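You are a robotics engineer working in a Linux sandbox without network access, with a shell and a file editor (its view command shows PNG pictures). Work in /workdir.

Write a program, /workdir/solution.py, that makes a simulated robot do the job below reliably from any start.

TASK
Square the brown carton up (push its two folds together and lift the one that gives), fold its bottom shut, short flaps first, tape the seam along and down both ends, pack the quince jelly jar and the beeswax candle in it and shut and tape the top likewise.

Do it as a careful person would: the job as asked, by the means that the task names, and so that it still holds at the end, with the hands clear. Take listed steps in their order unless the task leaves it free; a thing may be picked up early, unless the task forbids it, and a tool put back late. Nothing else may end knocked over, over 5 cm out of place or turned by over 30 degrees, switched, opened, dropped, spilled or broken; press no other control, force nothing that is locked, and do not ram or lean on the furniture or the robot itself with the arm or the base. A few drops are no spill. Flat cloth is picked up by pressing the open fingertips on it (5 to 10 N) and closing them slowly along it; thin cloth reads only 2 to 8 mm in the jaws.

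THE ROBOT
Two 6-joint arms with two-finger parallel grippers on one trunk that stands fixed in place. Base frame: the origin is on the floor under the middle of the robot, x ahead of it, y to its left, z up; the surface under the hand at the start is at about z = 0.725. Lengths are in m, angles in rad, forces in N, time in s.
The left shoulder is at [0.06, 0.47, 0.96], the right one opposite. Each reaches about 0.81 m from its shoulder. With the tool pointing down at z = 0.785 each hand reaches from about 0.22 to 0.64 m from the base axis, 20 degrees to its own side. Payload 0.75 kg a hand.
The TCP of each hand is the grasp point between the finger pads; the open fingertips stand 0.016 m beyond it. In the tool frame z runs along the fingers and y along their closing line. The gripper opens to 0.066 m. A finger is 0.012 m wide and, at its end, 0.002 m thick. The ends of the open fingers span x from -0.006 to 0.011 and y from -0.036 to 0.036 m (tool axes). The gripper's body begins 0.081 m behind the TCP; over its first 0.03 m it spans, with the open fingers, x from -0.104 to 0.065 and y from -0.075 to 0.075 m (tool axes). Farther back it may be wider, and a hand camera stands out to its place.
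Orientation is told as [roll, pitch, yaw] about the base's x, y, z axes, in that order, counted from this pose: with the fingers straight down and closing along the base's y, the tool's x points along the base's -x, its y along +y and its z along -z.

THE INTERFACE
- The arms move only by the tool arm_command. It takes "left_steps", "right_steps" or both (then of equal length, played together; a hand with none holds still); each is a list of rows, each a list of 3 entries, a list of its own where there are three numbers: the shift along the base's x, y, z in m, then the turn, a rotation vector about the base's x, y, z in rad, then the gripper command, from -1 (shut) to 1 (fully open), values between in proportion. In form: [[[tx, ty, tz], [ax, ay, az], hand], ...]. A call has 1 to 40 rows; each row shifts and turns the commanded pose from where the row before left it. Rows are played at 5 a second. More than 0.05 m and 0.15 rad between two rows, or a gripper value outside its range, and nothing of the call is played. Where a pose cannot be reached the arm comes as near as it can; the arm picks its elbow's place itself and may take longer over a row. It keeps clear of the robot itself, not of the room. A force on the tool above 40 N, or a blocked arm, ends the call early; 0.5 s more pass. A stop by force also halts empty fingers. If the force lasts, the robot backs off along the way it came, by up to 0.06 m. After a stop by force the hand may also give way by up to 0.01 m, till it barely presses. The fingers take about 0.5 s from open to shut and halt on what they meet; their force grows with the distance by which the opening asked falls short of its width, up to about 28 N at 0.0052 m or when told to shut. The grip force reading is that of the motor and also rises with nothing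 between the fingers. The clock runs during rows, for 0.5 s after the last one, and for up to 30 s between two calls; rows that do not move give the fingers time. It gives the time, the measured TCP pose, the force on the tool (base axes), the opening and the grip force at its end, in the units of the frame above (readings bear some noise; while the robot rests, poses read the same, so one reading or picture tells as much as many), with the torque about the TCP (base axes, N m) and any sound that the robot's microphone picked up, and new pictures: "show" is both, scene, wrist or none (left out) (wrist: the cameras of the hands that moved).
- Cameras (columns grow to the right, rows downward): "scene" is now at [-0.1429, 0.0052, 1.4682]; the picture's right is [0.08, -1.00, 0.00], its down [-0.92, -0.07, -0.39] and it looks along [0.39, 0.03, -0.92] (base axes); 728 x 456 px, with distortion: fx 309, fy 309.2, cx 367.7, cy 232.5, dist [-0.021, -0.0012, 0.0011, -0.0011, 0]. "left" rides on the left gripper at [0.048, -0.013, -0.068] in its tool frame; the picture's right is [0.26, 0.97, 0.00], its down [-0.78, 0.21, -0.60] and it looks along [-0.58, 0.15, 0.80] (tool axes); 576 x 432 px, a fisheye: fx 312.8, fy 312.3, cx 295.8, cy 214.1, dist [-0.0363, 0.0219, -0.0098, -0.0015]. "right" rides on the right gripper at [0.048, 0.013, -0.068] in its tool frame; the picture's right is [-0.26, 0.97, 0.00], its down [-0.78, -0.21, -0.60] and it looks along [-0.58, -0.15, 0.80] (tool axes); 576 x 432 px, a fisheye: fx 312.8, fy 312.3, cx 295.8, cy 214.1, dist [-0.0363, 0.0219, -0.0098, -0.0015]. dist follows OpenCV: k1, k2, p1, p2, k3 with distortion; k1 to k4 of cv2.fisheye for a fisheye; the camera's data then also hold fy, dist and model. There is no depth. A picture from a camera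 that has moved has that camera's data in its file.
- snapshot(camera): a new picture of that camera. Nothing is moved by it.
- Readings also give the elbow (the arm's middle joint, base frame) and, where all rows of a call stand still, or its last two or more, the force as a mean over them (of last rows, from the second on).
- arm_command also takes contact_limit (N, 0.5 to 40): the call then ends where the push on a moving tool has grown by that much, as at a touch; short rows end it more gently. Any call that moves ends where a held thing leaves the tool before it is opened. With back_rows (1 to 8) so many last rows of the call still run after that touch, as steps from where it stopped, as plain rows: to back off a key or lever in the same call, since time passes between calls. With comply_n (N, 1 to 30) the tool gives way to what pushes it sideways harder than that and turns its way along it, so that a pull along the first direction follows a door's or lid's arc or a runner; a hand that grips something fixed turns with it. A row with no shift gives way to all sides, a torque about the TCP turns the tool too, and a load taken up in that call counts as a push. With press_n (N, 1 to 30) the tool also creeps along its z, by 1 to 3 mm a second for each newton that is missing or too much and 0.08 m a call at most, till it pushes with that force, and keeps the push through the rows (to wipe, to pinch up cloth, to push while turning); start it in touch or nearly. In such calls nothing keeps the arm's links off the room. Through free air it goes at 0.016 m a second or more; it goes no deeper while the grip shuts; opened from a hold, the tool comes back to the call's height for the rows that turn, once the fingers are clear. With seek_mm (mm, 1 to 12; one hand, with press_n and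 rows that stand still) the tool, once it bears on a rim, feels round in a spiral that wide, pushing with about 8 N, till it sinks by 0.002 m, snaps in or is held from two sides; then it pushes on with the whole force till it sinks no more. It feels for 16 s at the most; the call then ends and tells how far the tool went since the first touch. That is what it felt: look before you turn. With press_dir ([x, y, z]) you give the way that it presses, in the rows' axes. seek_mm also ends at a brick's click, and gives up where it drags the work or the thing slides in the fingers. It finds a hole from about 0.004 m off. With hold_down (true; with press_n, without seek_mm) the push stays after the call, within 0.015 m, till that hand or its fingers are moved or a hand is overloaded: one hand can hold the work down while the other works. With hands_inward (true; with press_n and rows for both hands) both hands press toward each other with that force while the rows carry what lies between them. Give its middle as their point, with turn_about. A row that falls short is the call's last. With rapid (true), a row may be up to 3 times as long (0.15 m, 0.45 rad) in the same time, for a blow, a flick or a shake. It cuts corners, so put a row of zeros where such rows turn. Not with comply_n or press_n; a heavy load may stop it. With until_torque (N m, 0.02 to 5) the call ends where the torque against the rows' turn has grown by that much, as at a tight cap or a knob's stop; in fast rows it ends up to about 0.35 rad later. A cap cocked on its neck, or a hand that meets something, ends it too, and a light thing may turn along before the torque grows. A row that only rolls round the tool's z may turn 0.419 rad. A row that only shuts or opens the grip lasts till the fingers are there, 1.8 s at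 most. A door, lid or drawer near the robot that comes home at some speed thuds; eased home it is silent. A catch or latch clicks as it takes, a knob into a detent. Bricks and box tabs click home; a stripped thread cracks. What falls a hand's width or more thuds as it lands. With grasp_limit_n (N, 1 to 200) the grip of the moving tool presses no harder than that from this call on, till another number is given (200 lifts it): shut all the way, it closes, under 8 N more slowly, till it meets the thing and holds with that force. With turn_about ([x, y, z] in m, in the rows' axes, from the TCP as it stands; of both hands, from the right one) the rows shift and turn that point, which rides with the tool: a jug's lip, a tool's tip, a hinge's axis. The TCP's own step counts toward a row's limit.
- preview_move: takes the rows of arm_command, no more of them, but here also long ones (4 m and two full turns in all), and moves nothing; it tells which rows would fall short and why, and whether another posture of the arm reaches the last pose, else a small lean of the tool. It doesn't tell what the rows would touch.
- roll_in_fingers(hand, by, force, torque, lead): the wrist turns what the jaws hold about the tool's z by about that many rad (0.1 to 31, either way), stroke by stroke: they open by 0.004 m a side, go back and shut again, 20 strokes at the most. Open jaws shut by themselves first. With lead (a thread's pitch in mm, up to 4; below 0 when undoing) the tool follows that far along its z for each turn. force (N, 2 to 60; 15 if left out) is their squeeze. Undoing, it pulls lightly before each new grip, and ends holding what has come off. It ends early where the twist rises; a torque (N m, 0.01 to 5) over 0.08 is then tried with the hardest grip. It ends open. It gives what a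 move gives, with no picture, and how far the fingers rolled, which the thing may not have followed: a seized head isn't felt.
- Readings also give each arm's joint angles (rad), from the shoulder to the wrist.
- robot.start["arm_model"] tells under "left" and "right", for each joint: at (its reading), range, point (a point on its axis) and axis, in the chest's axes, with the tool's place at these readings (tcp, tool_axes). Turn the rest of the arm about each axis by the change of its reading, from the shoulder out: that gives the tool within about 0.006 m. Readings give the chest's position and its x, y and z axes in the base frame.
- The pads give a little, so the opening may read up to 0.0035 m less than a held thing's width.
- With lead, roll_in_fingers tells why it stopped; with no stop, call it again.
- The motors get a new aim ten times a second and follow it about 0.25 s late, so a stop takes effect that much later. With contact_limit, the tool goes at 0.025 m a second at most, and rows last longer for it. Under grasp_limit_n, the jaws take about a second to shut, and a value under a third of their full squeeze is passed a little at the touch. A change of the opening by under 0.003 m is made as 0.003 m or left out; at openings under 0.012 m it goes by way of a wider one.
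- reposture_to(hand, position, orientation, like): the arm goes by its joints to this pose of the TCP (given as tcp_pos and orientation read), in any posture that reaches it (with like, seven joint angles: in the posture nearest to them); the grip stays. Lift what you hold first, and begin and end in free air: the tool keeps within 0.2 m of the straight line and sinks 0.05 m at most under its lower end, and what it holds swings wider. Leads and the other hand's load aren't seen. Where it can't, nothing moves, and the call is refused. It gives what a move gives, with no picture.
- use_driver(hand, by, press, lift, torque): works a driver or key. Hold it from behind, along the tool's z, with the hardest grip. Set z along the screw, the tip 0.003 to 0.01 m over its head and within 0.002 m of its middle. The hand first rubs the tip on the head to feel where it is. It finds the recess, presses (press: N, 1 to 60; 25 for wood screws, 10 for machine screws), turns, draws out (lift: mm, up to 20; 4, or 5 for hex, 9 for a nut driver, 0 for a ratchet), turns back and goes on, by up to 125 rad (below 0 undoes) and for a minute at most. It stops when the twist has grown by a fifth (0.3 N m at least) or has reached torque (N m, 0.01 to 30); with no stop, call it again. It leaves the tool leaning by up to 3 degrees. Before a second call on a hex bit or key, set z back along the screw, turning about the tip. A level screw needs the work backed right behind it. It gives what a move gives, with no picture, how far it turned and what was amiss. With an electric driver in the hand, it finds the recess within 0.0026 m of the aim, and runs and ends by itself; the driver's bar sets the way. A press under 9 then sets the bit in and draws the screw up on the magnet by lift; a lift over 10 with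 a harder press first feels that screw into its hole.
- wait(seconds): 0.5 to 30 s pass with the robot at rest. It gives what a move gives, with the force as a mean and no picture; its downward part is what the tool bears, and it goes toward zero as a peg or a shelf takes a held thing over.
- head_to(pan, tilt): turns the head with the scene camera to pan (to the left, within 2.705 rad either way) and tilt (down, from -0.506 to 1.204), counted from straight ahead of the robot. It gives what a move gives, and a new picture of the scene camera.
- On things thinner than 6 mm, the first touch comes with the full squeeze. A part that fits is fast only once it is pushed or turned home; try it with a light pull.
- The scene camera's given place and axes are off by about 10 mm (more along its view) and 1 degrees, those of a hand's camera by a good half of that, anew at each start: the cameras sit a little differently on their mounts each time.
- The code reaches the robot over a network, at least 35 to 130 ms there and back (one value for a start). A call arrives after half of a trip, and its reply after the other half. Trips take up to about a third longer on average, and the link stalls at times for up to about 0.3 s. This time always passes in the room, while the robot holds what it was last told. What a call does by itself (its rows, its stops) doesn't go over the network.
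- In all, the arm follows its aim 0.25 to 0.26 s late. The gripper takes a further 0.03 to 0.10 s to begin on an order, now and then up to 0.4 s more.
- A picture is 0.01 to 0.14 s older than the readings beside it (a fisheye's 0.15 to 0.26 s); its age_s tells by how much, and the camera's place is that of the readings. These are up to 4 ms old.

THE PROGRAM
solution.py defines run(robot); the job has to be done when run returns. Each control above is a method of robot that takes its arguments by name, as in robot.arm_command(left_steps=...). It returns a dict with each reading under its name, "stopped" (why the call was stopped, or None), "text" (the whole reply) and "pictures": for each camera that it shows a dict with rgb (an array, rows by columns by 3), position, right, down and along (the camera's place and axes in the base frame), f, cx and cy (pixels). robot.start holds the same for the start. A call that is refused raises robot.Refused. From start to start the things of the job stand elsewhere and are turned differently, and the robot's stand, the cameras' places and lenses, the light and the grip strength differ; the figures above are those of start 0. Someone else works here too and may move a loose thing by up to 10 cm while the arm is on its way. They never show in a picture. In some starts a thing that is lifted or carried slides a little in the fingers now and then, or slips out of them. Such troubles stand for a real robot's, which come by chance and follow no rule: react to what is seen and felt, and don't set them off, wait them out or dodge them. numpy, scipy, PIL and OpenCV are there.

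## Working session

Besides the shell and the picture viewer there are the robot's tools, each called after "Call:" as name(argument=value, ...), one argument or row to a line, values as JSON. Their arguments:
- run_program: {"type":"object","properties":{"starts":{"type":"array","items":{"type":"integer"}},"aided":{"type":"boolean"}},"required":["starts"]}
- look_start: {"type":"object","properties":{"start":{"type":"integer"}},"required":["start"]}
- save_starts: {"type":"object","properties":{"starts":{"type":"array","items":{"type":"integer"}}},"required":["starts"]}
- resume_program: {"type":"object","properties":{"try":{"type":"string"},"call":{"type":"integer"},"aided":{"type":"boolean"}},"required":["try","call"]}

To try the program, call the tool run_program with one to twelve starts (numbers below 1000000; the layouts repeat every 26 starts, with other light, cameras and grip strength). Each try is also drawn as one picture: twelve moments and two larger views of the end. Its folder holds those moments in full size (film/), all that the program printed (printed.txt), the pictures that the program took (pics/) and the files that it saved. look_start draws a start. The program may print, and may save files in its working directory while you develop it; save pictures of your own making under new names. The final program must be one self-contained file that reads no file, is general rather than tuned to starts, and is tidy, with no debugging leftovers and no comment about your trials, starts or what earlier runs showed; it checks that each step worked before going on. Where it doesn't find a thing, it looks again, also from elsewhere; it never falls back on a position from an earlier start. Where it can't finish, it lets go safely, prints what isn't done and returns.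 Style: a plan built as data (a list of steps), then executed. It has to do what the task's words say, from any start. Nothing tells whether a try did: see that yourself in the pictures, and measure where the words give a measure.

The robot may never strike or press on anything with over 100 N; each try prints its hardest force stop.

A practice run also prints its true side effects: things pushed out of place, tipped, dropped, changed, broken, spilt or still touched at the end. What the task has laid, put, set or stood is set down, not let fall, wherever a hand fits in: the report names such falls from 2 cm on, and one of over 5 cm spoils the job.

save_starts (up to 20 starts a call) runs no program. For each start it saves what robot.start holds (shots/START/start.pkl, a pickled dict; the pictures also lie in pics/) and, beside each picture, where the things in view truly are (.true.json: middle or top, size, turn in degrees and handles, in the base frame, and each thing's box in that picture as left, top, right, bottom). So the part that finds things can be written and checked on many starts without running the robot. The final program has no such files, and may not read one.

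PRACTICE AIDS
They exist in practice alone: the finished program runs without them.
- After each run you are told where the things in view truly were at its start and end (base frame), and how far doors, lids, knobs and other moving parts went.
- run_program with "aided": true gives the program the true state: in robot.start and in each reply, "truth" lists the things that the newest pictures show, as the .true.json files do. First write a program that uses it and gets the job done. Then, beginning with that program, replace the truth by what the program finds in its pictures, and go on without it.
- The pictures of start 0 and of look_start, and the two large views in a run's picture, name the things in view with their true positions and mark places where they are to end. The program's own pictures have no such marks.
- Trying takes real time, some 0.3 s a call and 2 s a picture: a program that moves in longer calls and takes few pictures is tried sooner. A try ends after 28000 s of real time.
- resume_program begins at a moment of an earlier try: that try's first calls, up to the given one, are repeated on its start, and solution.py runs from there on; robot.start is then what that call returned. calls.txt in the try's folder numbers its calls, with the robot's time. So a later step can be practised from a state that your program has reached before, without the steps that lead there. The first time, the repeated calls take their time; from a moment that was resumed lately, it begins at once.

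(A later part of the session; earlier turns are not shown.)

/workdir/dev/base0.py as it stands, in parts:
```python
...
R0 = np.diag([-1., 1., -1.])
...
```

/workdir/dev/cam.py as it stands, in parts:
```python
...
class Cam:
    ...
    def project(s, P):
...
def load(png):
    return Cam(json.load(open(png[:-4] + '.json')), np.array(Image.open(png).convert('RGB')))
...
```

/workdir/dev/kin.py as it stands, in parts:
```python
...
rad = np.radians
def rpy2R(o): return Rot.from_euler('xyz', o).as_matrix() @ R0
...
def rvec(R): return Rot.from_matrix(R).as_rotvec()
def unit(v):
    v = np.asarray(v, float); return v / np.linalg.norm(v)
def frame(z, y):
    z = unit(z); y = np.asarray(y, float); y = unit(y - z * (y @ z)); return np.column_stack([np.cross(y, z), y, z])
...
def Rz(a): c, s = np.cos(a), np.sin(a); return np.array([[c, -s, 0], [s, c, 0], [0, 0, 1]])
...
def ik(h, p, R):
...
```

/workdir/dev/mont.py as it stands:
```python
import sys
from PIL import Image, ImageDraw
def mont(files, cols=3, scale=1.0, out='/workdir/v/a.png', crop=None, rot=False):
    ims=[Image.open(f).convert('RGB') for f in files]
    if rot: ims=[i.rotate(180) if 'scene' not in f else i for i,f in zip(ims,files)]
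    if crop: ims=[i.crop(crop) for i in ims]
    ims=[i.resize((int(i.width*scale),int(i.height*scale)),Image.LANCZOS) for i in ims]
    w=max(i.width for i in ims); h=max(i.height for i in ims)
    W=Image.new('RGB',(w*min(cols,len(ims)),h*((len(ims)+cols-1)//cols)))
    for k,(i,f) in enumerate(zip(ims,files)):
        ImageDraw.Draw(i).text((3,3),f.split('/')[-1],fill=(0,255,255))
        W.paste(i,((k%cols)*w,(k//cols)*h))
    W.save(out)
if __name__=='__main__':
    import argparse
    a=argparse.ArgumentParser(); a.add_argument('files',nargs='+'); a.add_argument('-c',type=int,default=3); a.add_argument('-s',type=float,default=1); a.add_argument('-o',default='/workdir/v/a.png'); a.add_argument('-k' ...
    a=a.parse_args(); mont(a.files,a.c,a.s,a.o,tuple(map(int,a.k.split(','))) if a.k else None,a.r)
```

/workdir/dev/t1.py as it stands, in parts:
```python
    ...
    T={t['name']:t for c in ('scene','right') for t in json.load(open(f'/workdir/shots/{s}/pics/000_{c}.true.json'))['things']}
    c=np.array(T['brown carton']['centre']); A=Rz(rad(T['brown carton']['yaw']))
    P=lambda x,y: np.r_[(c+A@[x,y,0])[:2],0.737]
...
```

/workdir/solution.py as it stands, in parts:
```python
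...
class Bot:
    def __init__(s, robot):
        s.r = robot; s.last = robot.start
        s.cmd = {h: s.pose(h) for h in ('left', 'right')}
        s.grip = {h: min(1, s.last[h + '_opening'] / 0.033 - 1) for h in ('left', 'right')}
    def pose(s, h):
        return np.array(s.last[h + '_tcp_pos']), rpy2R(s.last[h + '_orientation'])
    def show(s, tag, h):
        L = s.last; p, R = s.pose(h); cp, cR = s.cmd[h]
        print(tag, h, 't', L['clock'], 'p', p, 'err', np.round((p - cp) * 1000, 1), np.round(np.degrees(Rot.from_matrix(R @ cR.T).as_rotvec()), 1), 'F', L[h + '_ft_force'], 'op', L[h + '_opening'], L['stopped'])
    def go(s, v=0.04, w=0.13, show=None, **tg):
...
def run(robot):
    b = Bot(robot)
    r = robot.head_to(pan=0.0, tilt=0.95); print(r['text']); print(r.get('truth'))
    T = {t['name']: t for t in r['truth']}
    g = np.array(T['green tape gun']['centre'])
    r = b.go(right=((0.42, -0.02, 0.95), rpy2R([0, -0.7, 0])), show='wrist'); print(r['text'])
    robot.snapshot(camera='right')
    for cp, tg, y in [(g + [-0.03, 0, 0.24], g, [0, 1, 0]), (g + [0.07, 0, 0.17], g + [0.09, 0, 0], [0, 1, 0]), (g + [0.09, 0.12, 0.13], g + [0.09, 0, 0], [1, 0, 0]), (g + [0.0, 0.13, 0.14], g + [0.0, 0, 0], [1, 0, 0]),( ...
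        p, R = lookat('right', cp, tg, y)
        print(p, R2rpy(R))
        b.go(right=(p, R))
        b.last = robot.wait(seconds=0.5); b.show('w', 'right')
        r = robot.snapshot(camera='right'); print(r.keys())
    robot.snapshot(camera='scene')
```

View /workdir/v/a.png

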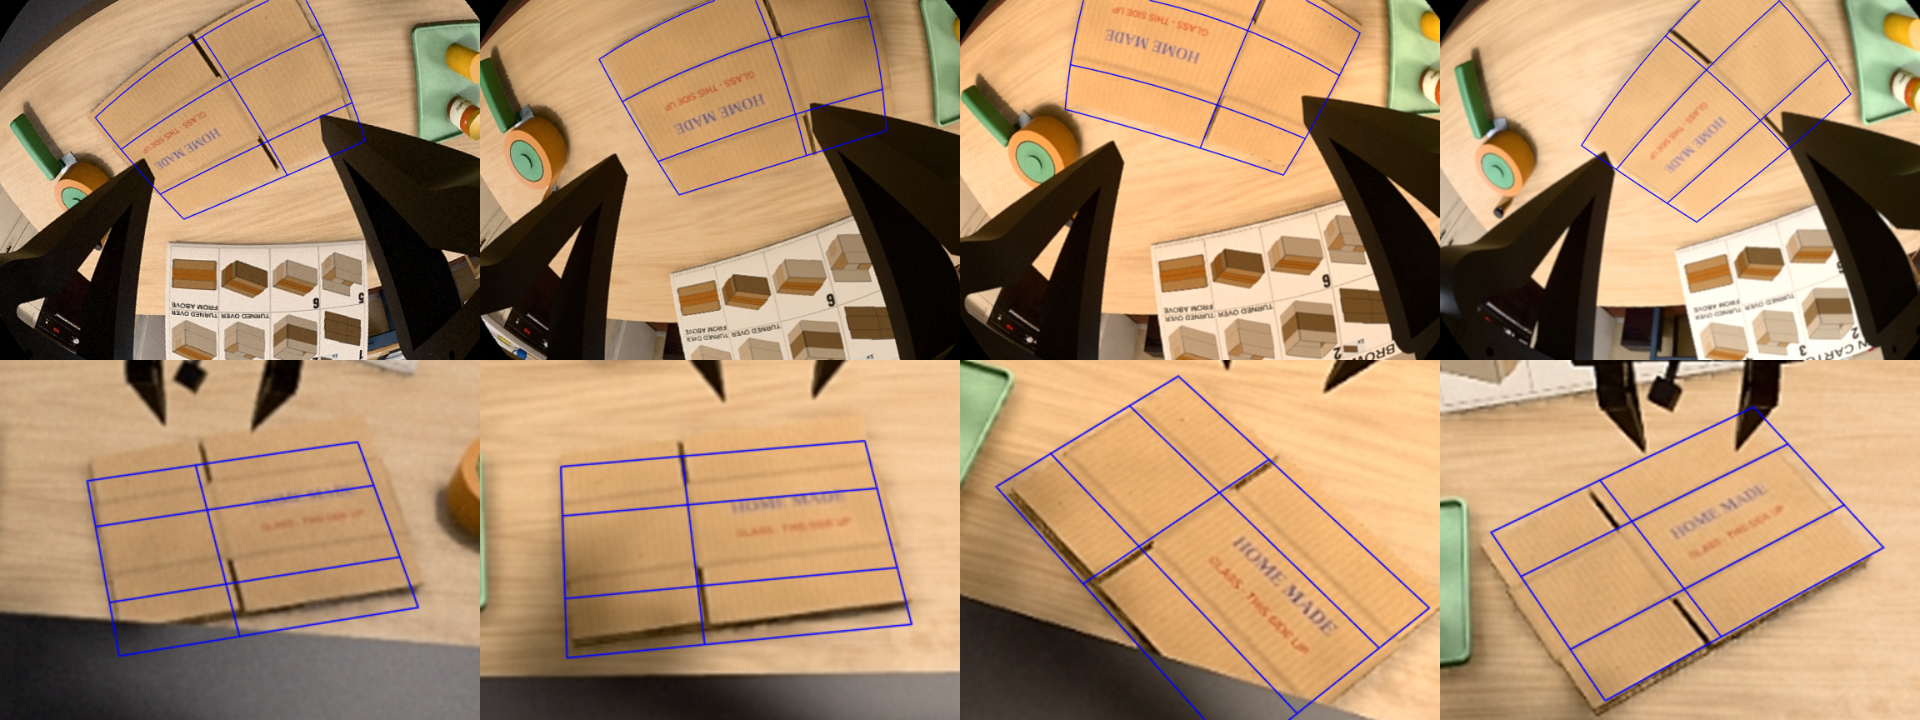

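```bash
cd /workdir; cat > dev/bot.py <<'EOF'
np.set_printoptions(precision=3, suppress=True, linewidth=200)
HANDS = ('left', 'right')
TABLE = 0.725
def lookat(hand, campos, target, y):
    cp = np.array([0.048, 0.013 if hand == 'right' else -0.013, -0.068])
    al = unit([-0.58, -0.15 if hand == 'right' else 0.15, 0.80])
    A = frame(al, [0, 1, 0]); B = frame(np.array(target) - campos, y)
    R = B @ A.T
    return np.array(campos) - R @ cp, R
class Bot:
    def __init__(s, robot):
        s.r = robot; s.last = robot.start; s.T = {}
        s.aim = {h: s.pose(h) for h in HANDS}
        s.grip = {h: float(np.clip(s.last[h + '_opening'] / 0.033 - 1, -1, 1)) for h in HANDS}
        for h in HANDS:
            if s.last[h + '_grasp_force'] > 5: s.grip[h] = -1
        s.note(robot.start)
    def note(s, r):
        if 'left_tcp_pos' in r: s.last = r
        if r.get('truth'):
            s.now = {t['name'].replace('brown carton ', ''): t for t in r['truth']}; s.T.update(s.now)
        return r
    def pose(s, h): return np.array(s.last[h + '_tcp_pos']), rpy2R(s.last[h + '_orientation'])
    def sync(s, *hs):
        for h in hs: s.aim[h] = s.pose(h)
    def show(s, tag, h):
        L = s.last; p, R = s.pose(h); cp, cR = s.aim[h]
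        snd = [l for l in L['text'].split('\n') if 'sound' in l.lower()]
        print(tag, h[0], 't', L['clock'], 'p', p, 'e', np.round((p - cp) * 1000), np.round(np.degrees(rvec(R @ cR.T)), 1), 'F', L[h + '_ft_force'], 'op', L[h + '_opening'], L['stopped'] or '', *snd)
    def path(s, v=0.03, w=0.12, tag='', quiet=False, **kw):
        ways = {h: kw.pop(h) for h in HANDS if h in kw}
        rows = {h: [] for h in ways}
        for k in range(len(next(iter(ways.values())))):
            n = 1; d = {}
            for h, way in ways.items():
                t = way[k]
                if len(t) > 2: s.grip[h] = float(t[2])
                dp = np.array(t[0]) - s.aim[h][0]; dr = rvec(t[1] @ s.aim[h][1].T)
                n = max(n, int(np.ceil(np.linalg.norm(dp) / v - 1e-6)), int(np.ceil(np.linalg.norm(dr) / w - 1e-6)))
                d[h] = dp, dr; s.aim[h] = np.array(t[0], float), t[1]
            for h, (dp, dr) in d.items(): rows[h] += [[(dp / n).tolist(), (dr / n).tolist(), s.grip[h]]] * n
        N = len(next(iter(rows.values()))); show = kw.pop('show', None)
        for i in range(0, N, 40):
            a = {h + '_steps': r[i:i + 40] for h, r in rows.items()}
            if show and i + 40 >= N: a['show'] = show
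            s.note(s.r.arm_command(**a, **kw))
            if s.last['stopped']: break
        if not quiet:
            for h in ways: s.show(tag, h)
        if s.last['stopped']: s.sync(*ways)
        return s.last
    def go(s, **kw):
        for h in HANDS:
            if h in kw: kw[h] = [kw[h]]
        return s.path(**kw)
    def free(s, n=2, **kw):
        hs = [h for h in HANDS if h in kw]; tag = kw.pop('tag', 'free')
        for i in range(n):
            s.sync(*hs); s.go(quiet=True, **kw)
        for h in hs: s.show(tag, h)
    def shift(s, h, d, **kw): return s.go(**{h: (s.aim[h][0] + d, s.aim[h][1])}, **kw)
    def hand(s, h, g, n=3, **kw):
        s.grip[h] = g; s.note(s.r.arm_command(**{h + '_steps': [[[0, 0, 0], [0, 0, 0], g]] * n}, **kw)); s.show('grip', h)
    def wait(s, t=0.5): return s.note(s.r.wait(seconds=t))
    def snap(s, c='scene', say=True):
        r = s.note(s.r.snapshot(camera=c))
        if say and r.get('truth'): s.state()
        return r['pictures'][c]
    def state(s):
        o = []
        for n, t in s.now.items():
            if 'now' in t: o.append(''.join(w[0] for w in n.split()) + '=%.0f' % t['now'])
            elif n in ('brown carton', 'green tape gun'): o.append(f"{n[-3:]} {t['centre']} y{t['yaw']} t{t['tilt']}")
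            elif 'tape' in n: o.append(str(t))
        print('   TRUE', ' '.join(sorted(o)))
EOF
cat > dev/mk.sh <<'EOF'
#!/bin/bash
cd /workdir/dev; cat kin.py bot.py "$@" > ../solution.py
EOF
chmod +x dev/mk.sh
cat > dev/e2.py <<'EOF'
def run(robot):
    b = Bot(robot)
    b.note(robot.head_to(pan=0.0, tilt=0.95))
    c = np.array(b.T['brown carton']['centre']); A = Rz(rad(b.T['brown carton']['yaw'])); ex, ey = A[:, 0], A[:, 1]; c[2] = TABLE
    t = rad(30)
    RL = frame(np.sin(t) * ex - np.cos(t) * Z, ey); RR = frame(-np.sin(t) * ex - np.cos(t) * Z, -ey)
    def L(x, z): return c + x * ex + z * Z - RL @ [0, 0, 0.016], RL
    def R(x, z): return c + x * ex + z * Z - RR @ [0, 0, 0.016], RR
    print(ik('left', *L(-.13, 0)), ik('right', *R(.26, 0)), ik('right', *R(.03, .12)))
    b.free(n=1, left=L(-.125, .15), right=R(.255, .15))
    b.free(left=L(-.125, .03), right=R(.255, .03))
    for h in HANDS:
        b.shift(h, -0.04 * Z, v=0.004, contact_limit=4, tag='touch')
        b.wait(); b.show('rest', h)
    b.snap(); b.snap('left', False); b.snap('right', False)
    b.shift('left', 0.001 * Z + 0.02 * ex, v=0.005); b.shift('right', 0.001 * Z - 0.02 * ex, v=0.005)
    b.snap()
    for i in range(3):
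        b.shift('right', -0.005 * ex, v=0.005); b.show('', 'left'); b.snap()
    p0 = b.aim['right'][0]
    for a in (10, 20, 40, 60, 80, 90):
        b.go(right=(p0 + 0.13 * (np.cos(rad(a)) - 1) * ex + 0.13 * np.sin(rad(a)) * Z, RR), v=0.01, tag=f'a{a}'); b.show('', 'left'); b.snap()
    b.shift('right', 0.06 * ex, v=0.01); b.snap()
    b.wait(3); b.snap()
EOF
dev/mk.sh e2.py
```

```text
(no output)
```

Call:
run_program(
  starts=[1],
  aided=true,
)

```text
start 1: the program ran to its end; ended at 35 s after 36 calls; force stops 0; side effects: gift carton left is still touched; picture: runs/004_start1/film.png
truly, at the start (base frame, m): brown carton middle [0.388, 0.061, 0.727], turned -83.0 degrees; quince jelly jar middle [0.427, 0.333, 0.763], turned -81.0 degrees; brown carton inside top [0.344, 0.055, 0.793], turned -83.0 degrees; beeswax candle middle [0.338, 0.319, 0.76], turned 9.0 degrees; brown carton back bottom flap middle [0.322, -0.079, 0.735], turned to 0.0 degrees (shut 90.0, open 0.0); brown carton back wall middle [0.405, -0.068, 0.735], turned to 178.0 degrees (shut 90.0, open 0.0); brown carton front bottom flap middle [0.305, 0.05, 0.727], turned to 0.0 degrees (shut 90.0, open 0.0); brown carton left bottom flap middle [0.304, 0.085, 0.733], turned to 0.0 degrees (shut 90.0, open 0.0); brown carton back top flap middle [0.488, -0.057, 0.735], turned to 0.0 degrees (shut 90.0, open 0.0); brown carton left wall middle [0.384, 0.096, 0.733], turned to 2.0 degrees (shut 90.0, open 0.0); brown carton front top flap middle [0.471, 0.072, 0.727], turned to 0.0 degrees (shut 90.0, open 0.0); brown carton left top flap middle [0.463, 0.106, 0.733], turned to 0.0 degrees (shut 90.0, open 0.0); gift tray middle [0.383, 0.326, 0.732], turned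 -81.0 degrees; green tape gun middle [0.35, -0.374, 0.754], turned 2.0 degrees; carton leaflet middle [0.774, -0.034, 0.858], turned -77.0 degrees
truly, at the end (base frame, m): brown carton middle [0.389, 0.062, 0.727], turned -83.0 degrees; quince jelly jar middle [0.427, 0.333, 0.763], turned -81.0 degrees; brown carton inside top [0.345, 0.057, 0.793], turned -83.0 degrees; beeswax candle middle [0.338, 0.319, 0.76], turned 9.0 degrees; brown carton left wall middle [0.384, 0.097, 0.733], turned to 2.0 degrees (shut 90.0, open 0.0); brown carton left bottom flap middle [0.305, 0.087, 0.733], turned to 0.0 degrees (shut 90.0, open 0.0); brown carton left top flap middle [0.464, 0.108, 0.733], turned to 0.0 degrees (shut 90.0, open 0.0); brown carton back wall middle [0.406, -0.066, 0.735], turned to 178.0 degrees (shut 90.0, open 0.0); brown carton front bottom flap middle [0.306, 0.051, 0.727], turned to 0.0 degrees (shut 90.0, open 0.0); brown carton front top flap middle [0.472, 0.073, 0.727], turned to 0.0 degrees (shut 90.0, open 0.0); brown carton right top flap middle [0.49, -0.091, 0.729], turned to -0.0 degrees (shut 90.0, open 0.0); brown carton back top flap middle [0.489, -0.055, 0.735], turned to 0.0 degrees (shut 90.0, open 0.0); brown carton back bottom flap middle [0.323, -0.077, 0.735], turned to 0.0 degrees (shut 90.0, open 0.0); gift tray middle [0.383, 0.326, 0.732], turned -81.0 degrees; green tape gun middle [0.35, -0.374, 0.754], turned 2.0 degrees; carton leaflet middle [0.774, -0.034, 0.858], turned -77.0 degrees
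truly, parts that move: brown carton back bottom flap turns from 90 (shut) to 0 (open) degrees: 0 at the start, 0 to 0 on the way, 0 at the end; brown carton back wall turns from 90 (shut) to 0 (open) degrees: 178 at the start, 178 to 178 on the way, 178 at the end; brown carton front bottom flap turns from 90 (shut) to 0 (open) degrees: 0 at the start, 0 to 0 on the way, 0 at the end; brown carton left bottom flap turns from 90 (shut) to 0 (open) degrees: 0 at the start, 0 to 0 on the way, 0 at the end; brown carton back top flap turns from 90 (shut) to 0 (open) degrees: 0 at the start, 0 to 0 on the way, 0 at the end; brown carton left wall turns from 90 (shut) to 0 (open) degrees: 2 at the start, 2 to 2 on the way, 2 at the end; brown carton front top flap turns from 90 (shut) to 0 (open) degrees: 0 at the start, 0 to 0 on the way, 0 at the end; brown carton left top flap turns from 90 (shut) to 0 (open) degrees: 0 at the start, 0 to 0 on the way, 0 at the end
, 0.062, 0.727] y-82.0 t0
 r t 20.5 p [ 0.421 -0.176  0.744] e [ 5. -9.  3.] [-0.2 -0.  -0.8] F [-3.4, -6.8, 5.5] op 0.066 
 l t 20.5 p [0.372 0.176 0.745] e [-0.  2.  2.] [-0.1 -0.   0.4] F [-2.5, 3.0, 4.6] op 0.0656 
   TRUE bbf=0 btf=0 bw=178 fbf=0 ftf=0 lbf=0 ltf=0 lw=2 rbf=-0 rtf=-0 rw=2 ton [0.389, 0.062, 0.727] y-82.0 t0
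a10 r t 21.8 p [ 0.412 -0.167  0.754] e [ -4.  -2. -10.] [-0.9  1.2 -0.2] F [-0.2, 0.0, -1.7] op 0.066 
 l t 21.8 p [0.372 0.176 0.745] e [-0.  2.  2.] [-0.  -0.1  0.5] F [-3.2, 1.9, 3.6] op 0.066 
   TRUE bbf=0 btf=0 bw=178 fbf=0 ftf=0 lbf=0 ltf=0 lw=2 rbf=-0 rtf=-0 rw=2 ton [0.389, 0.063, 0.727] y-82.0 t0
a20 r t 23.1 p [ 0.412 -0.162  0.775] e [ -3.  -3. -11.] [-0.9  1.3 -0.3] F [0.0, 0.7, -2.1] op 0.066 
 l t 23.1 p [0.372 0.176 0.745] e [-0.  2.  2.] [-0.  -0.1  0.5] F [-2.0, 1.5, 3.1] op 0.066 
   TRUE bbf=0 btf=0 bw=178 fbf=0 ftf=0 lbf=0 ltf=0 lw=2 rbf=-0 rtf=-0 rw=2 ton [0.389, 0.063, 0.727] y-83.0 t0
a40 r t 24.8 p [ 0.411 -0.14   0.812] e [ -1.  -3. -12.] [-1.   1.3 -0.4] F [-0.1, -0.1, -2.4] op 0.066 
 l t 24.8 p [0.372 0.176 0.745] e [-0.  2.  2.] [-0.  -0.1  0.5] F [-0.7, 1.7, 3.4] op 0.066 
   TRUE bbf=0 btf=0 bw=178 fbf=0 ftf=0 lbf=0 ltf=0 lw=2 rbf=-0 rtf=-0 rw=2 ton [0.389, 0.063, 0.727] y-83.0 t0
a60 r t 26.5 p [ 0.408 -0.105  0.84 ] e [ -1.  -2. -14.] [-1.1  1.2 -0.5] F [1.0, -0.1, -2.6] op 0.066 
 l t 26.5 p [0.372 0.176 0.745] e [-0.  2.  2.] [-0.  -0.1  0.5] F [-1.1, 2.2, 2.2] op 0.066 
   TRUE bbf=0 btf=0 bw=178 fbf=0 ftf=0 lbf=0 ltf=0 lw=2 rbf=-0 rtf=-0 rw=2 ton [0.389, 0.062, 0.727] y-83.0 t0
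a80 r t 28.2 p [ 0.405 -0.061  0.87 ] e [ 2. -1.  1.] [-0.3 -0.  -0.4] F [-1.8, -2.2, 0.4] op 0.066 
 l t 28.2 p [0.372 0.176 0.745] e [-0.  2.  2.] [-0.  -0.1  0.5] F [-1.2, 2.0, 2.2] op 0.066 
   TRUE bbf=0 btf=0 bw=178 fbf=0 ftf=0 lbf=0 ltf=0 lw=2 rbf=-0 rtf=-0 rw=2 ton [0.389, 0.062, 0.727] y-83.0 t0
a90 r t 29.5 p [ 0.404 -0.039  0.871] e [ 3. -1. -0.] [-0.2 -0.1 -0.5] F [-2.3, -2.5, -0.2] op 0.066 
 l t 29.5 p [0.372 0.176 0.745] e [-0.  2.  2.] [-0.  -0.1  0.5] F [-0.6, 1.2, 3.1] op 0.066 
   TRUE bbf=0 btf=0 bw=178 fbf=0 ftf=0 lbf=0 ltf=0 lw=2 rbf=-0 rtf=-0 rw=2 ton [0.389, 0.062, 0.727] y-83.0 t0
 r t 31.4 p [ 0.41  -0.096  0.86 ] e [  2.   1. -11.] [-1.1  1.  -0.3] F [3.3, 2.4, 0.1] op 0.066 
   TRUE bbf=0 btf=0 bw=178 fbf=0 ftf=0 lbf=0 ltf=0 lw=2 rbf=-0 rtf=-0 rw=2 ton [0.389, 0.062, 0.727] y-83.0 t0
   TRUE bbf=0 btf=0 bw=178 fbf=0 ftf=0 lbf=0 ltf=0 lw=2 rbf=-0 rtf=-0 rw=2 ton [0.389, 0.062, 0.727] y-83.0 t0
```

```bash
cd /workdir; head -24 runs/004_start1/printed.txt | cut -c1-170; ls runs/004_start1/pics | grep png | tr '\n' ' '; python3 dev/mont.py $(ls runs/004_start1/pics/*.png | sed -n '5,7p;11p') -c 2
```

```text
[array([ 0.524,  0.567,  2.113,  1.289,  0.429, -2.117]), array([ 0.524,  0.567,  2.113, -1.853, -0.429,  1.025])] [array([ 0.418,  0.675,  1.849,  0.896,  0.659, -2.012]
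free l t 4.8 p [0.367 0.197 0.888] e [-5.  4. -1.] [ 0.1  1.2 -0.3] F [-1.6, 0.9, 0.7] op 0.066 
free r t 4.8 p [ 0.419 -0.199  0.896] e [-1.  1.  7.] [-0.1  1.5  0.6] F [-1.1, -0.3, 0.0] op 0.066 
free l t 7.2 p [0.374 0.191 0.77 ] e [ 2. -2.  1.] [-0.4 -0.5  0.2] F [1.0, -1.2, 0.8] op 0.066 
free r t 7.2 p [ 0.422 -0.201  0.768] e [ 2. -1. -1.] [-0.1 -0.2 -0.1] F [0.3, -0.2, 1.4] op 0.066 
touch l t 9.5 p [0.37  0.194 0.742] e [-2.  1. 13.] [-0.1 -0.1 -0. ] F [0.6, -0.2, 4.6] op 0.066 stopped in row 9 (left hand): the force on the tool changed by as much as
rest l t 10.6 p [0.37  0.194 0.742] e [0. 0. 0.] [0. 0. 0.] F [0.3, -0.5, 4.8] op 0.066 
touch r t 13.2 p [ 0.421 -0.202  0.74 ] e [ 1. -2. 11.] [ 0.1 -0.3  0.1] F [-2.0, -1.9, 7.1] op 0.0656 stopped in row 10 (right hand): the force on the tool changed by as
rest r t 14.3 p [ 0.421 -0.202  0.74 ] e [0. 0. 0.] [0. 0. 0.] F [-3.0, -0.7, 8.0] op 0.0656 
   TRUE bbf=0 btf=0 bw=178 fbf=0 ftf=0 gun [0.35, -0.374, 0.754] y2.0 t0 lbf=0 ltf=0 lw=2 ton [0.388, 0.061, 0.727] y-83.0 t0
 l t 16.2 p [0.371 0.176 0.745] e [-1.  2.  2.] [ 0.  -0.   0.2] F [-1.8, 1.7, 2.5] op 0.066 
 r t 17.8 p [ 0.419 -0.182  0.744] e [ 0. -1.  3.] [-0.   0.  -0.3] F [-1.7, -0.3, 0.6] op 0.066 
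   TRUE bbf=0 btf=0 bw=178 fbf=0 ftf=0 lbf=0 ltf=0 lw=2 rbf=-0 rtf=-0 rw=2 ton [0.388, 0.061, 0.727] y-83.0 t0
 r t 18.7 p [ 0.418 -0.178  0.744] e [ 0. -1.  3.] [-0.   0.1 -0.2] F [-2.2, -1.5, 1.3] op 0.066 
 l t 18.7 p [0.371 0.176 0.745] e [-1.  2.  2.] [ 0.  -0.   0.2] F [-1.4, 1.9, 1.0] op 0.066 
   TRUE bbf=0 btf=0 bw=178 fbf=0 ftf=0 lbf=0 ltf=0 lw=2 rbf=-0 rtf=-0 rw=2 ton [0.388, 0.061, 0.727] y-83.0 t0
 r t 19.6 p [ 0.42  -0.177  0.744] e [ 2. -5.  3.] [-0.1 -0.  -0.6] F [-2.6, -4.5, 3.4] op 0.066 
 l t 19.6 p [0.371 0.176 0.745] e [-1.  2.  2.] [-0.1 -0.   0.3] F [-1.7, 2.9, 2.7] op 0.066 
   TRUE bbf=0 btf=0 bw=178 fbf=0 ftf=0 lbf=0 ltf=0 lw=2 rbf=-0 rtf=-0 rw=2 ton [0.388, 0.062, 0.727] y-82.0 t0
 r t 20.5 p [ 0.421 -0.176  0.744] e [ 5. -9.  3.] [-0.2 -0.  -0.8] F [-3.4, -6.8, 5.5] op 0.066 
 l t 20.5 p [0.372 0.176 0.745] e [-0.  2.  2.] [-0.1 -0.   0.4] F [-2.5, 3.0, 4.6] op 0.0656 
   TRUE bbf=0 btf=0 bw=178 fbf=0 ftf=0 lbf=0 ltf=0 lw=2 rbf=-0 rtf=-0 rw=2 ton [0.389, 0.062, 0.727] y-82.0 t0
a10 r t 21.8 p [ 0.412 -0.167  0.754] e [ -4.  -2. -10.] [-0.9  1.2 -0.2] F [-0.2, 0.0, -1.7] op 0.066 
 l t 21.8 p [0.372 0.176 0.745] e [-0.  2.  2.] [-0.  -0.1  0.5] F [-3.2, 1.9, 3.6] op 0.066 
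000_left.png 000_right.png 000_scene.png 001_scene.png 011_scene.png 012_left.png 013_right.png 016_scene.png 018_scene.png 020_scene.png 022_scene.png 024_scene.png 026_scene.png 028_scene.png 030_scene.png 032_scene.png 034_scene.png 036_scene.png 038_scene.png 
```

View /workdir/v/a.png

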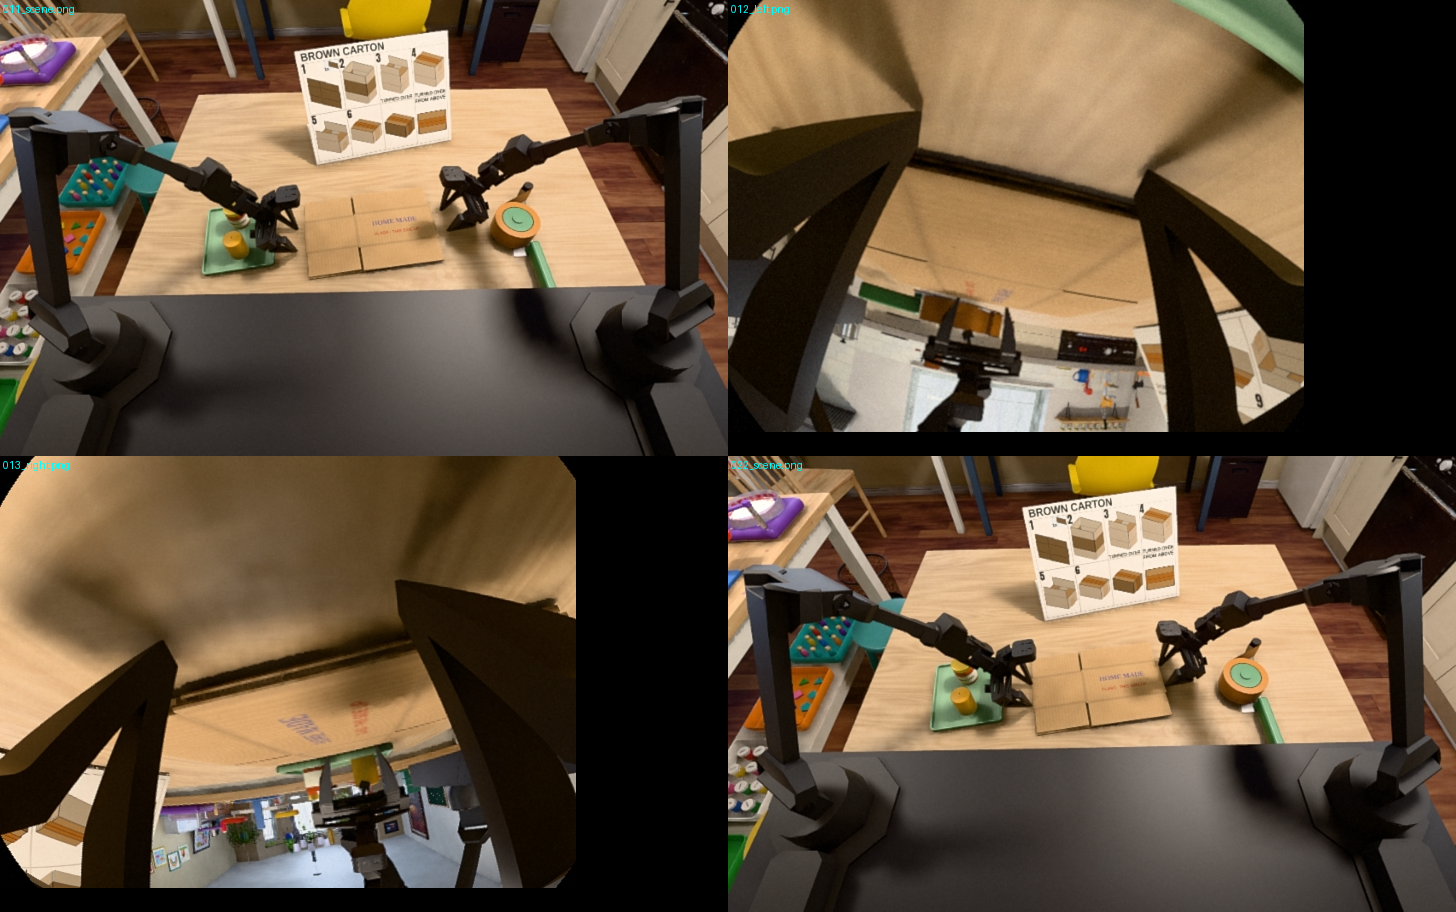

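```bash
cd /workdir; cat > dev/e3.py <<'EOF'
def run(robot):
    b = Bot(robot)
    p = np.array([0.33, -0.05, 0.86])
    b.free(right=(p, rpy2R([0, 0, 0])), left=lookat('left', p + [0, 0.27, 0.05], p + [0, 0, 0.05], [1, 0, 0]))
    b.wait(); b.snap('left', False)
    b.free(right=(p, rpy2R([0, 0, np.pi / 2])))
    b.wait(); b.snap('left', False)
    b.hand('right', -1); b.wait(); b.snap('left', False); b.snap('right', False)
    b.free(left=lookat('left', p + [0, 0.16, 0.03], p + [0, 0, 0.03], [1, 0, 0]))
    b.wait(); b.snap('left', False)
    b.free(right=(p, rpy2R([0, 0, 0])))
    b.wait(); b.snap('left', False)
EOF
dev/mk.sh e3.py
```

```text
(no output)
```

Call:
run_program(
  starts=[1],
)

```text
start 1: the program ran to its end; ended at 23 s after 20 calls; force stops 0; side effects: none; picture: runs/005_start1/film.png
truly, at the start (base frame, m): brown carton middle [0.388, 0.061, 0.727], turned -83.0 degrees; quince jelly jar middle [0.427, 0.333, 0.763], turned -81.0 degrees; brown carton inside top [0.344, 0.055, 0.793], turned -83.0 degrees; beeswax candle middle [0.338, 0.319, 0.76], turned 9.0 degrees; brown carton back bottom flap middle [0.322, -0.079, 0.735], turned to 0.0 degrees (shut 90.0, open 0.0); brown carton back wall middle [0.405, -0.068, 0.735], turned to 178.0 degrees (shut 90.0, open 0.0); brown carton front bottom flap middle [0.305, 0.05, 0.727], turned to 0.0 degrees (shut 90.0, open 0.0); brown carton left bottom flap middle [0.304, 0.085, 0.733], turned to 0.0 degrees (shut 90.0, open 0.0); brown carton back top flap middle [0.488, -0.057, 0.735], turned to 0.0 degrees (shut 90.0, open 0.0); brown carton left wall middle [0.384, 0.096, 0.733], turned to 2.0 degrees (shut 90.0, open 0.0); brown carton front top flap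 middle [0.471, 0.072, 0.727], turned to 0.0 degrees (shut 90.0, open 0.0); brown carton left top flap middle [0.463, 0.106, 0.733], turned to 0.0 degrees (shut 90.0, open 0.0); gift tray middle [0.383, 0.326, 0.732], turned -81.0 degrees; green tape gun middle [0.35, -0.374, 0.754], turned 2.0 degrees; carton leaflet middle [0.774, -0.034, 0.858], turned -77.0 degrees
truly, at the end (base frame, m): quince jelly jar middle [0.427, 0.333, 0.763], turned -81.0 degrees; brown carton inside top [0.344, 0.055, 0.793], turned -83.0 degrees; beeswax candle middle [0.338, 0.319, 0.76], turned 9.0 degrees; brown carton back bottom flap middle [0.322, -0.079, 0.735], turned to 0.0 degrees (shut 90.0, open 0.0); brown carton back wall middle [0.405, -0.068, 0.735], turned to 178.0 degrees (shut 90.0, open 0.0); brown carton front bottom flap middle [0.305, 0.05, 0.727], turned to 0.0 degrees (shut 90.0, open 0.0); brown carton left bottom flap middle [0.304, 0.085, 0.733], turned to 0.0 degrees (shut 90.0, open 0.0); brown carton left wall middle [0.384, 0.096, 0.733], turned to 2.0 degrees (shut 90.0, open 0.0); brown carton back top flap middle [0.488, -0.057, 0.735], turned to 0.0 degrees (shut 90.0, open 0.0); brown carton front top flap middle [0.471, 0.072, 0.727], turned to 0.0 degrees (shut 90.0, open 0.0); brown carton left top flap middle [0.463, 0.106, 0.733], turned to 0.0 degrees (shut 90.0, open 0.0); green tape gun middle [0.35, -0.374, 0.754], turned 2.0 degrees; gift tray middle [0.383, 0.326, 0.732], turned -81.0 degrees; carton leaflet middle [0.774, -0.034, 0.858], turned -77.0 degrees
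truly, parts that move: brown carton back bottom flap turns from 90 (shut) to 0 (open) degrees: 0 at the start, 0 to 0 on the way, 0 at the end; brown carton back wall turns from 90 (shut) to 0 (open) degrees: 178 at the start, 178 to 178 on the way, 178 at the end; brown carton front bottom flap turns from 90 (shut) to 0 (open) degrees: 0 at the start, 0 to 0 on the way, 0 at the end; brown carton left bottom flap turns from 90 (shut) to 0 (open) degrees: 0 at the start, 0 to 0 on the way, 0 at the end; brown carton back top flap turns from 90 (shut) to 0 (open) degrees: 0 at the start, 0 to 0 on the way, 0 at the end; brown carton left wall turns from 90 (shut) to 0 (open) degrees: 2 at the start, 2 to 2 on the way, 2 at the end; brown carton front top flap turns from 90 (shut) to 0 (open) degrees: 0 at the start, 0 to 0 on the way, 0 at the end; brown carton left top flap turns from 90 (shut) to 0 (open) degrees: 0 at the start, 0 to 0 on the way, 0 at the end
free l t 4.7 p [0.33  0.135 0.909] e [-0. -0.  1.] [-0.2  0.3 -0. ] F [-1.5, 1.3, 0.8] op 0.066 
free r t 4.7 p [ 0.33  -0.052  0.857] e [-0. -2. -3.] [-0.1  0.3 -0.2] F [0.9, 1.4, -1.0] op 0.066 
free r t 10.1 p [ 0.333 -0.049  0.863] e [3. 1. 3.] [0.3 0.  0. ] F [0.8, 0.5, 1.2] op 0.066 
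grip r t 12.9 p [ 0.333 -0.049  0.862] e [3. 1. 2.] [ 0.2 -0.2  0. ] F [1.0, 0.6, 1.6] op 0.0 
free l t 16.4 p [0.33  0.025 0.888] e [ 0. -0. -1.] [ 0.1 -0.  -0.3] F [-1.6, 2.0, 0.1] op 0.066 
free r t 21.7 p [ 0.33  -0.048  0.856] e [-1.  2. -4.] [-0.4 -0.2 -0.4] F [1.4, 1.9, -0.4] op 0.0
```

```bash
cd /workdir; python3 dev/mont.py $(ls runs/005_start1/pics/*.png | tail -n 6) -c 3 -r -s 1.1
```

```text
(no output)
```

View /workdir/v/a.png

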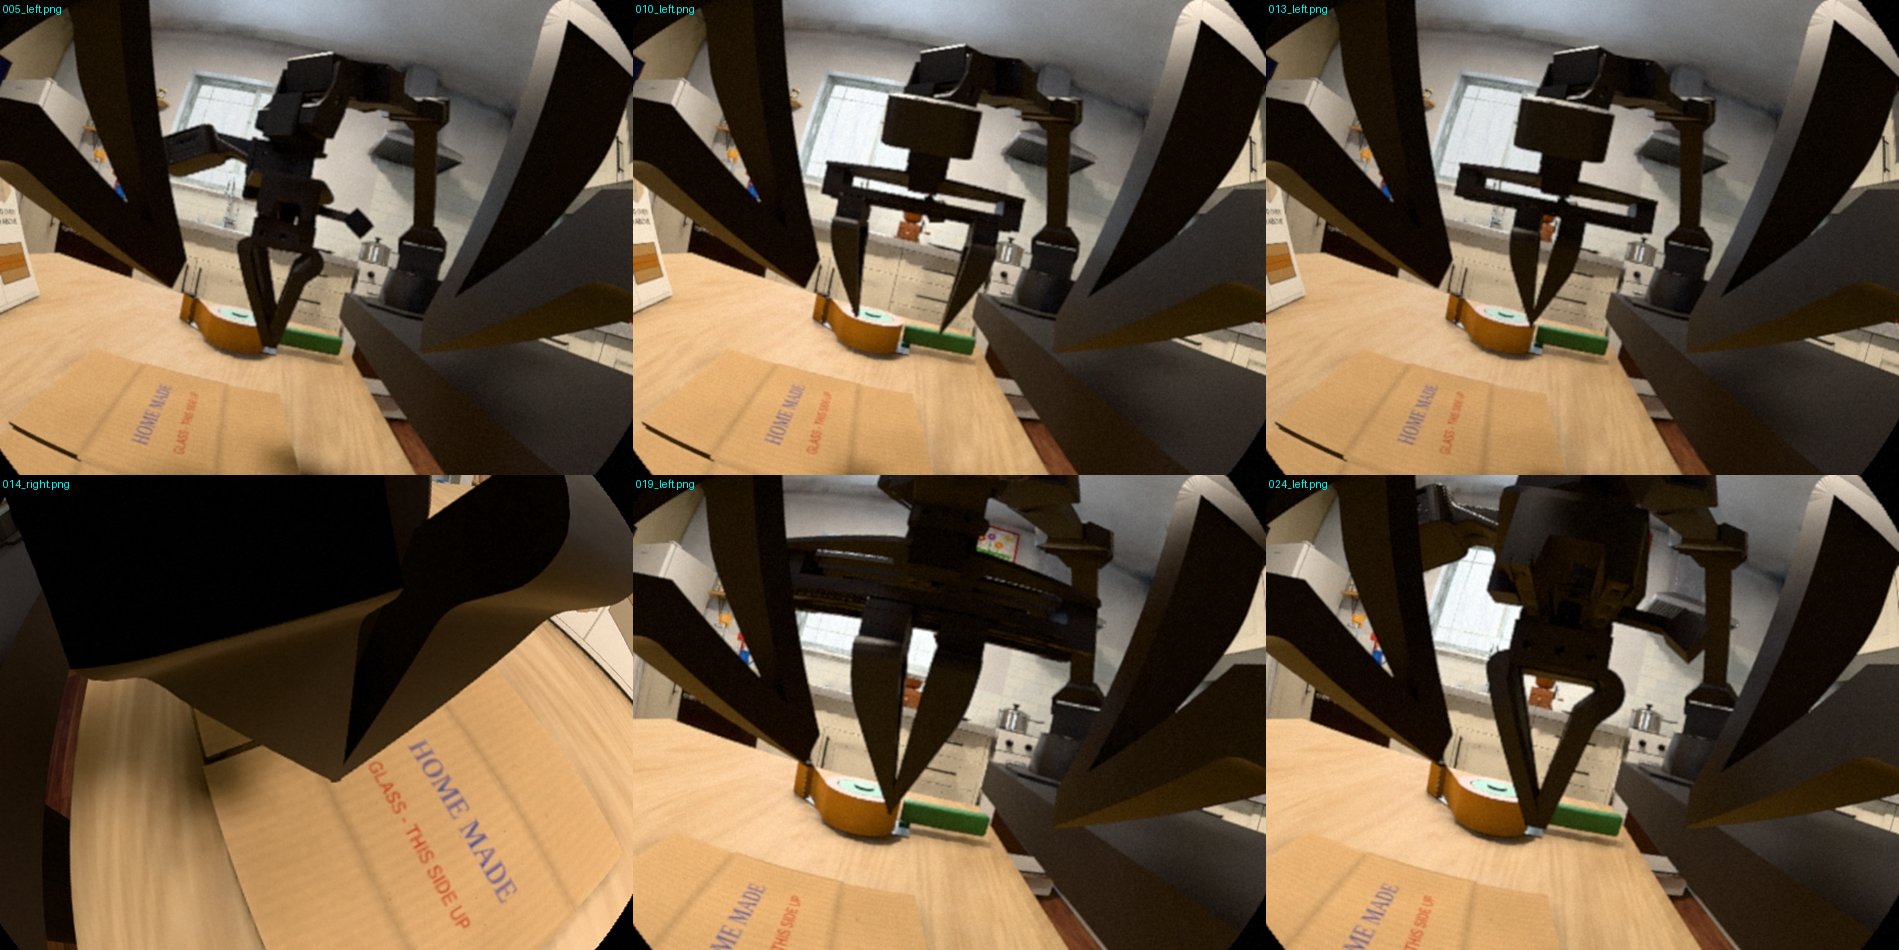

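```bash
cd /workdir; cat > dev/t2.py <<'EOF'
from cam import *
def ortho(cam, o, ex, ey, w, h, res):
    u,v=np.meshgrid(np.arange(int(w/res))*res-w/2, h/2-np.arange(int(h/res))*res)
    P=o+u[...,None]*ex+v[...,None]*ey
    uv=cam.project(P).astype(np.float32)
    return cv2.remap(cam.rgb,uv[...,0],uv[...,1],cv2.INTER_CUBIC)
def grid(im,w,h,res,step=0.02):
    for x in np.arange(-.3,.3,step):
        c=int(round((x+w/2)/res)); r=int(round((h/2-x)/res))
        if 0<=c<im.shape[1]: im[:,c]=(im[:,c]*.6+np.array([0,0,100])).astype(np.uint8); cv2.putText(im,'%d'%round(x*1000),(c+2,12),0,.4,(0,0,255))
        if 0<=r<im.shape[0]: im[r]=(im[r]*.6+np.array([0,0,100])).astype(np.uint8); cv2.putText(im,'%d'%round(x*1000),(2,r-2),0,.4,(0,0,255))
    return im
if __name__=='__main__':
    A=Rz(rad(2)); ims=[]
    for f,z in (('007',.779),('010',.779),('021',.729)):
        cam=load(f'/workdir/runs/003_start1/pics/{f}_right.png')
        ims.append(grid(ortho(cam,np.array([.35,-.374,z]),A[:,0],A[:,1],.36,.16,.00035),.36,.16,.00035))
    Image.fromarray(np.vstack(ims)).save('/workdir/v/a.png')
EOF
cd dev; python3 t2.py; grep -h -o '"name": "green tape gun[^}]*' ../shots/{1,4,19,17}/pics/000_scene.true.json
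```

```text
"name": "green tape gun", "centre": [0.35, -0.374, 0.754], "size": [0.307, 0.125, 0.058], "yaw": 2.0, "tilt": 0, "foot_top_z": [0.725, 0.783], "handles": [[0.257, -0.394, 0.754]], "box": [493, 140, 556, 246]
"name": "green tape gun", "centre": [0.381, -0.32, 0.754], "size": [0.307, 0.125, 0.058], "yaw": 25.0, "tilt": 0, "foot_top_z": [0.725, 0.783], "handles": [[0.304, -0.375, 0.754]], "box": [567, 182, 658, 320]
"name": "green tape gun", "centre": [0.388, -0.301, 0.754], "size": [0.307, 0.125, 0.058], "yaw": 28.0, "tilt": 0, "foot_top_z": [0.725, 0.783], "handles": [[0.314, -0.36, 0.754]], "box": [538, 264, 622, 387]
"name": "green tape gun", "centre": [0.352, -0.296, 0.754], "size": [0.307, 0.125, 0.058], "yaw": -18.0, "tilt": 0, "foot_top_z": [0.725, 0.783], "handles": [[0.258, -0.284, 0.754]], "box": [576, 227, 672, 323]
```

View /workdir/v/a.png

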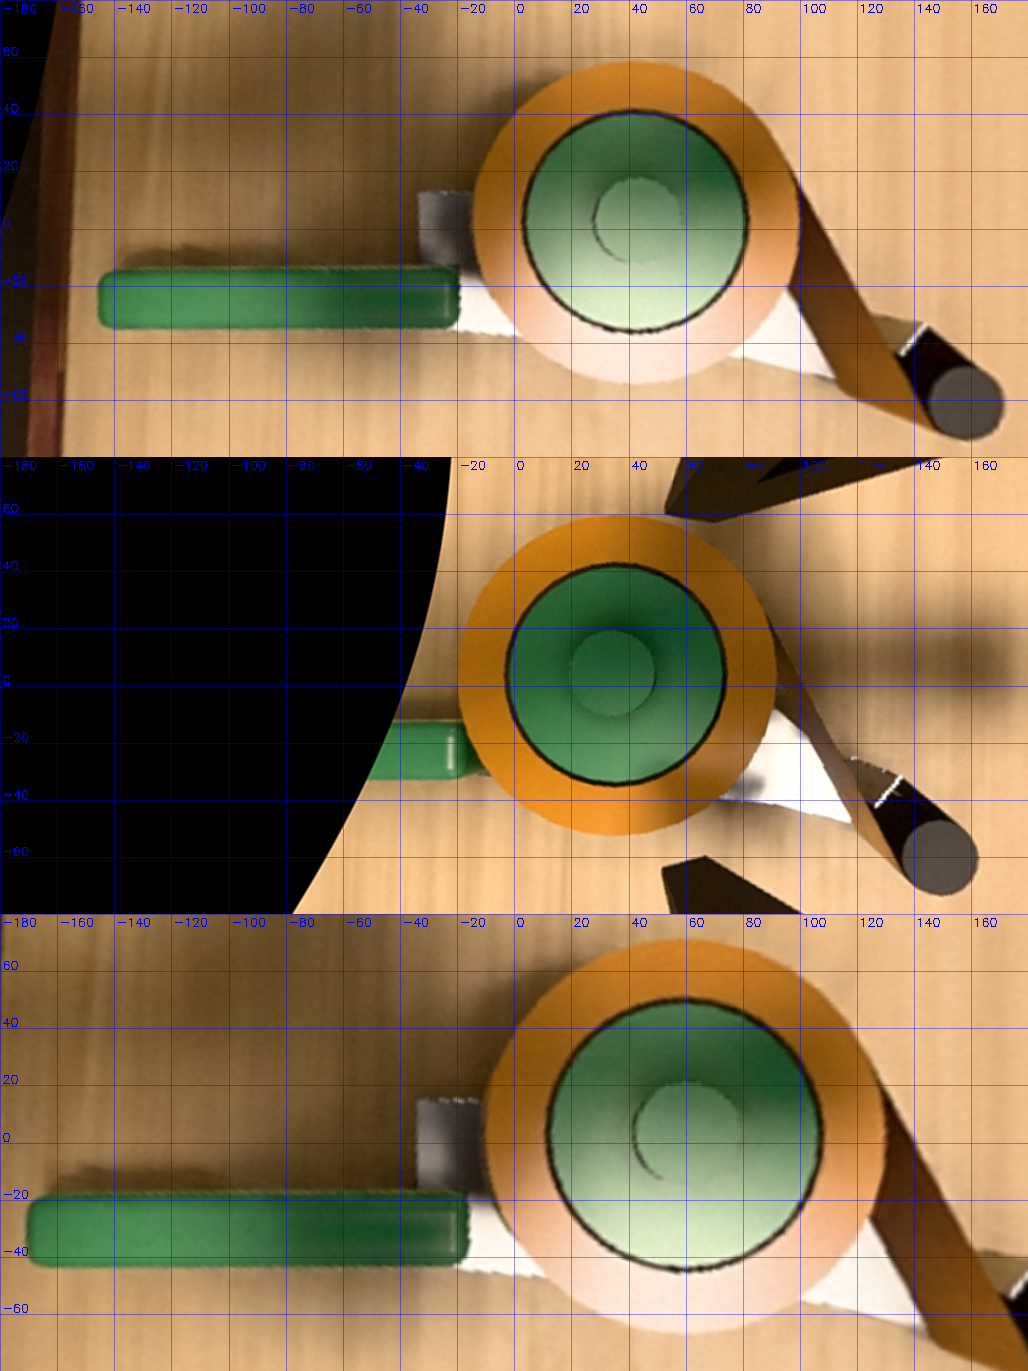

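```bash
cd /workdir; cat > dev/e4.py <<'EOF'
def run(robot):
    b = Bot(robot)
    b.note(robot.head_to(pan=-0.1, tilt=0.9))
    g = b.T['green tape gun']; A = Rz(rad(g['yaw'])); hp = np.array(g['handles'][0]) + A @ [0.044, 0, 0]
    R = A @ R0
    b.free(n=1, right=(hp + 0.12 * Z, R), left=((0.35, 0.1, 0.95), R0))
    b.free(right=(hp + 0.05 * Z, R, 0.6))
    b.snap('right', False)
    b.free(right=(hp, R), v=0.015)
    b.hand('right', -1, 5); b.snap('right'); print(b.last['text'])
    b.shift('right', 0.03 * Z, v=0.01); b.snap('right')
    b.shift('right', 0.05 * Z, v=0.01); b.snap('right')
    b.wait(2); b.show('w', 'right'); b.snap('right'); print(b.last['right_ft_torque'])
    b.shift('right', 0.15 * Z, v=0.02); b.snap('right')
    b.wait(5); b.show('w', 'right'); b.snap('right'); print(b.last['right_ft_torque'])
    b.snap()
EOF
dev/mk.sh e4.py
```

```text
(no output)
```

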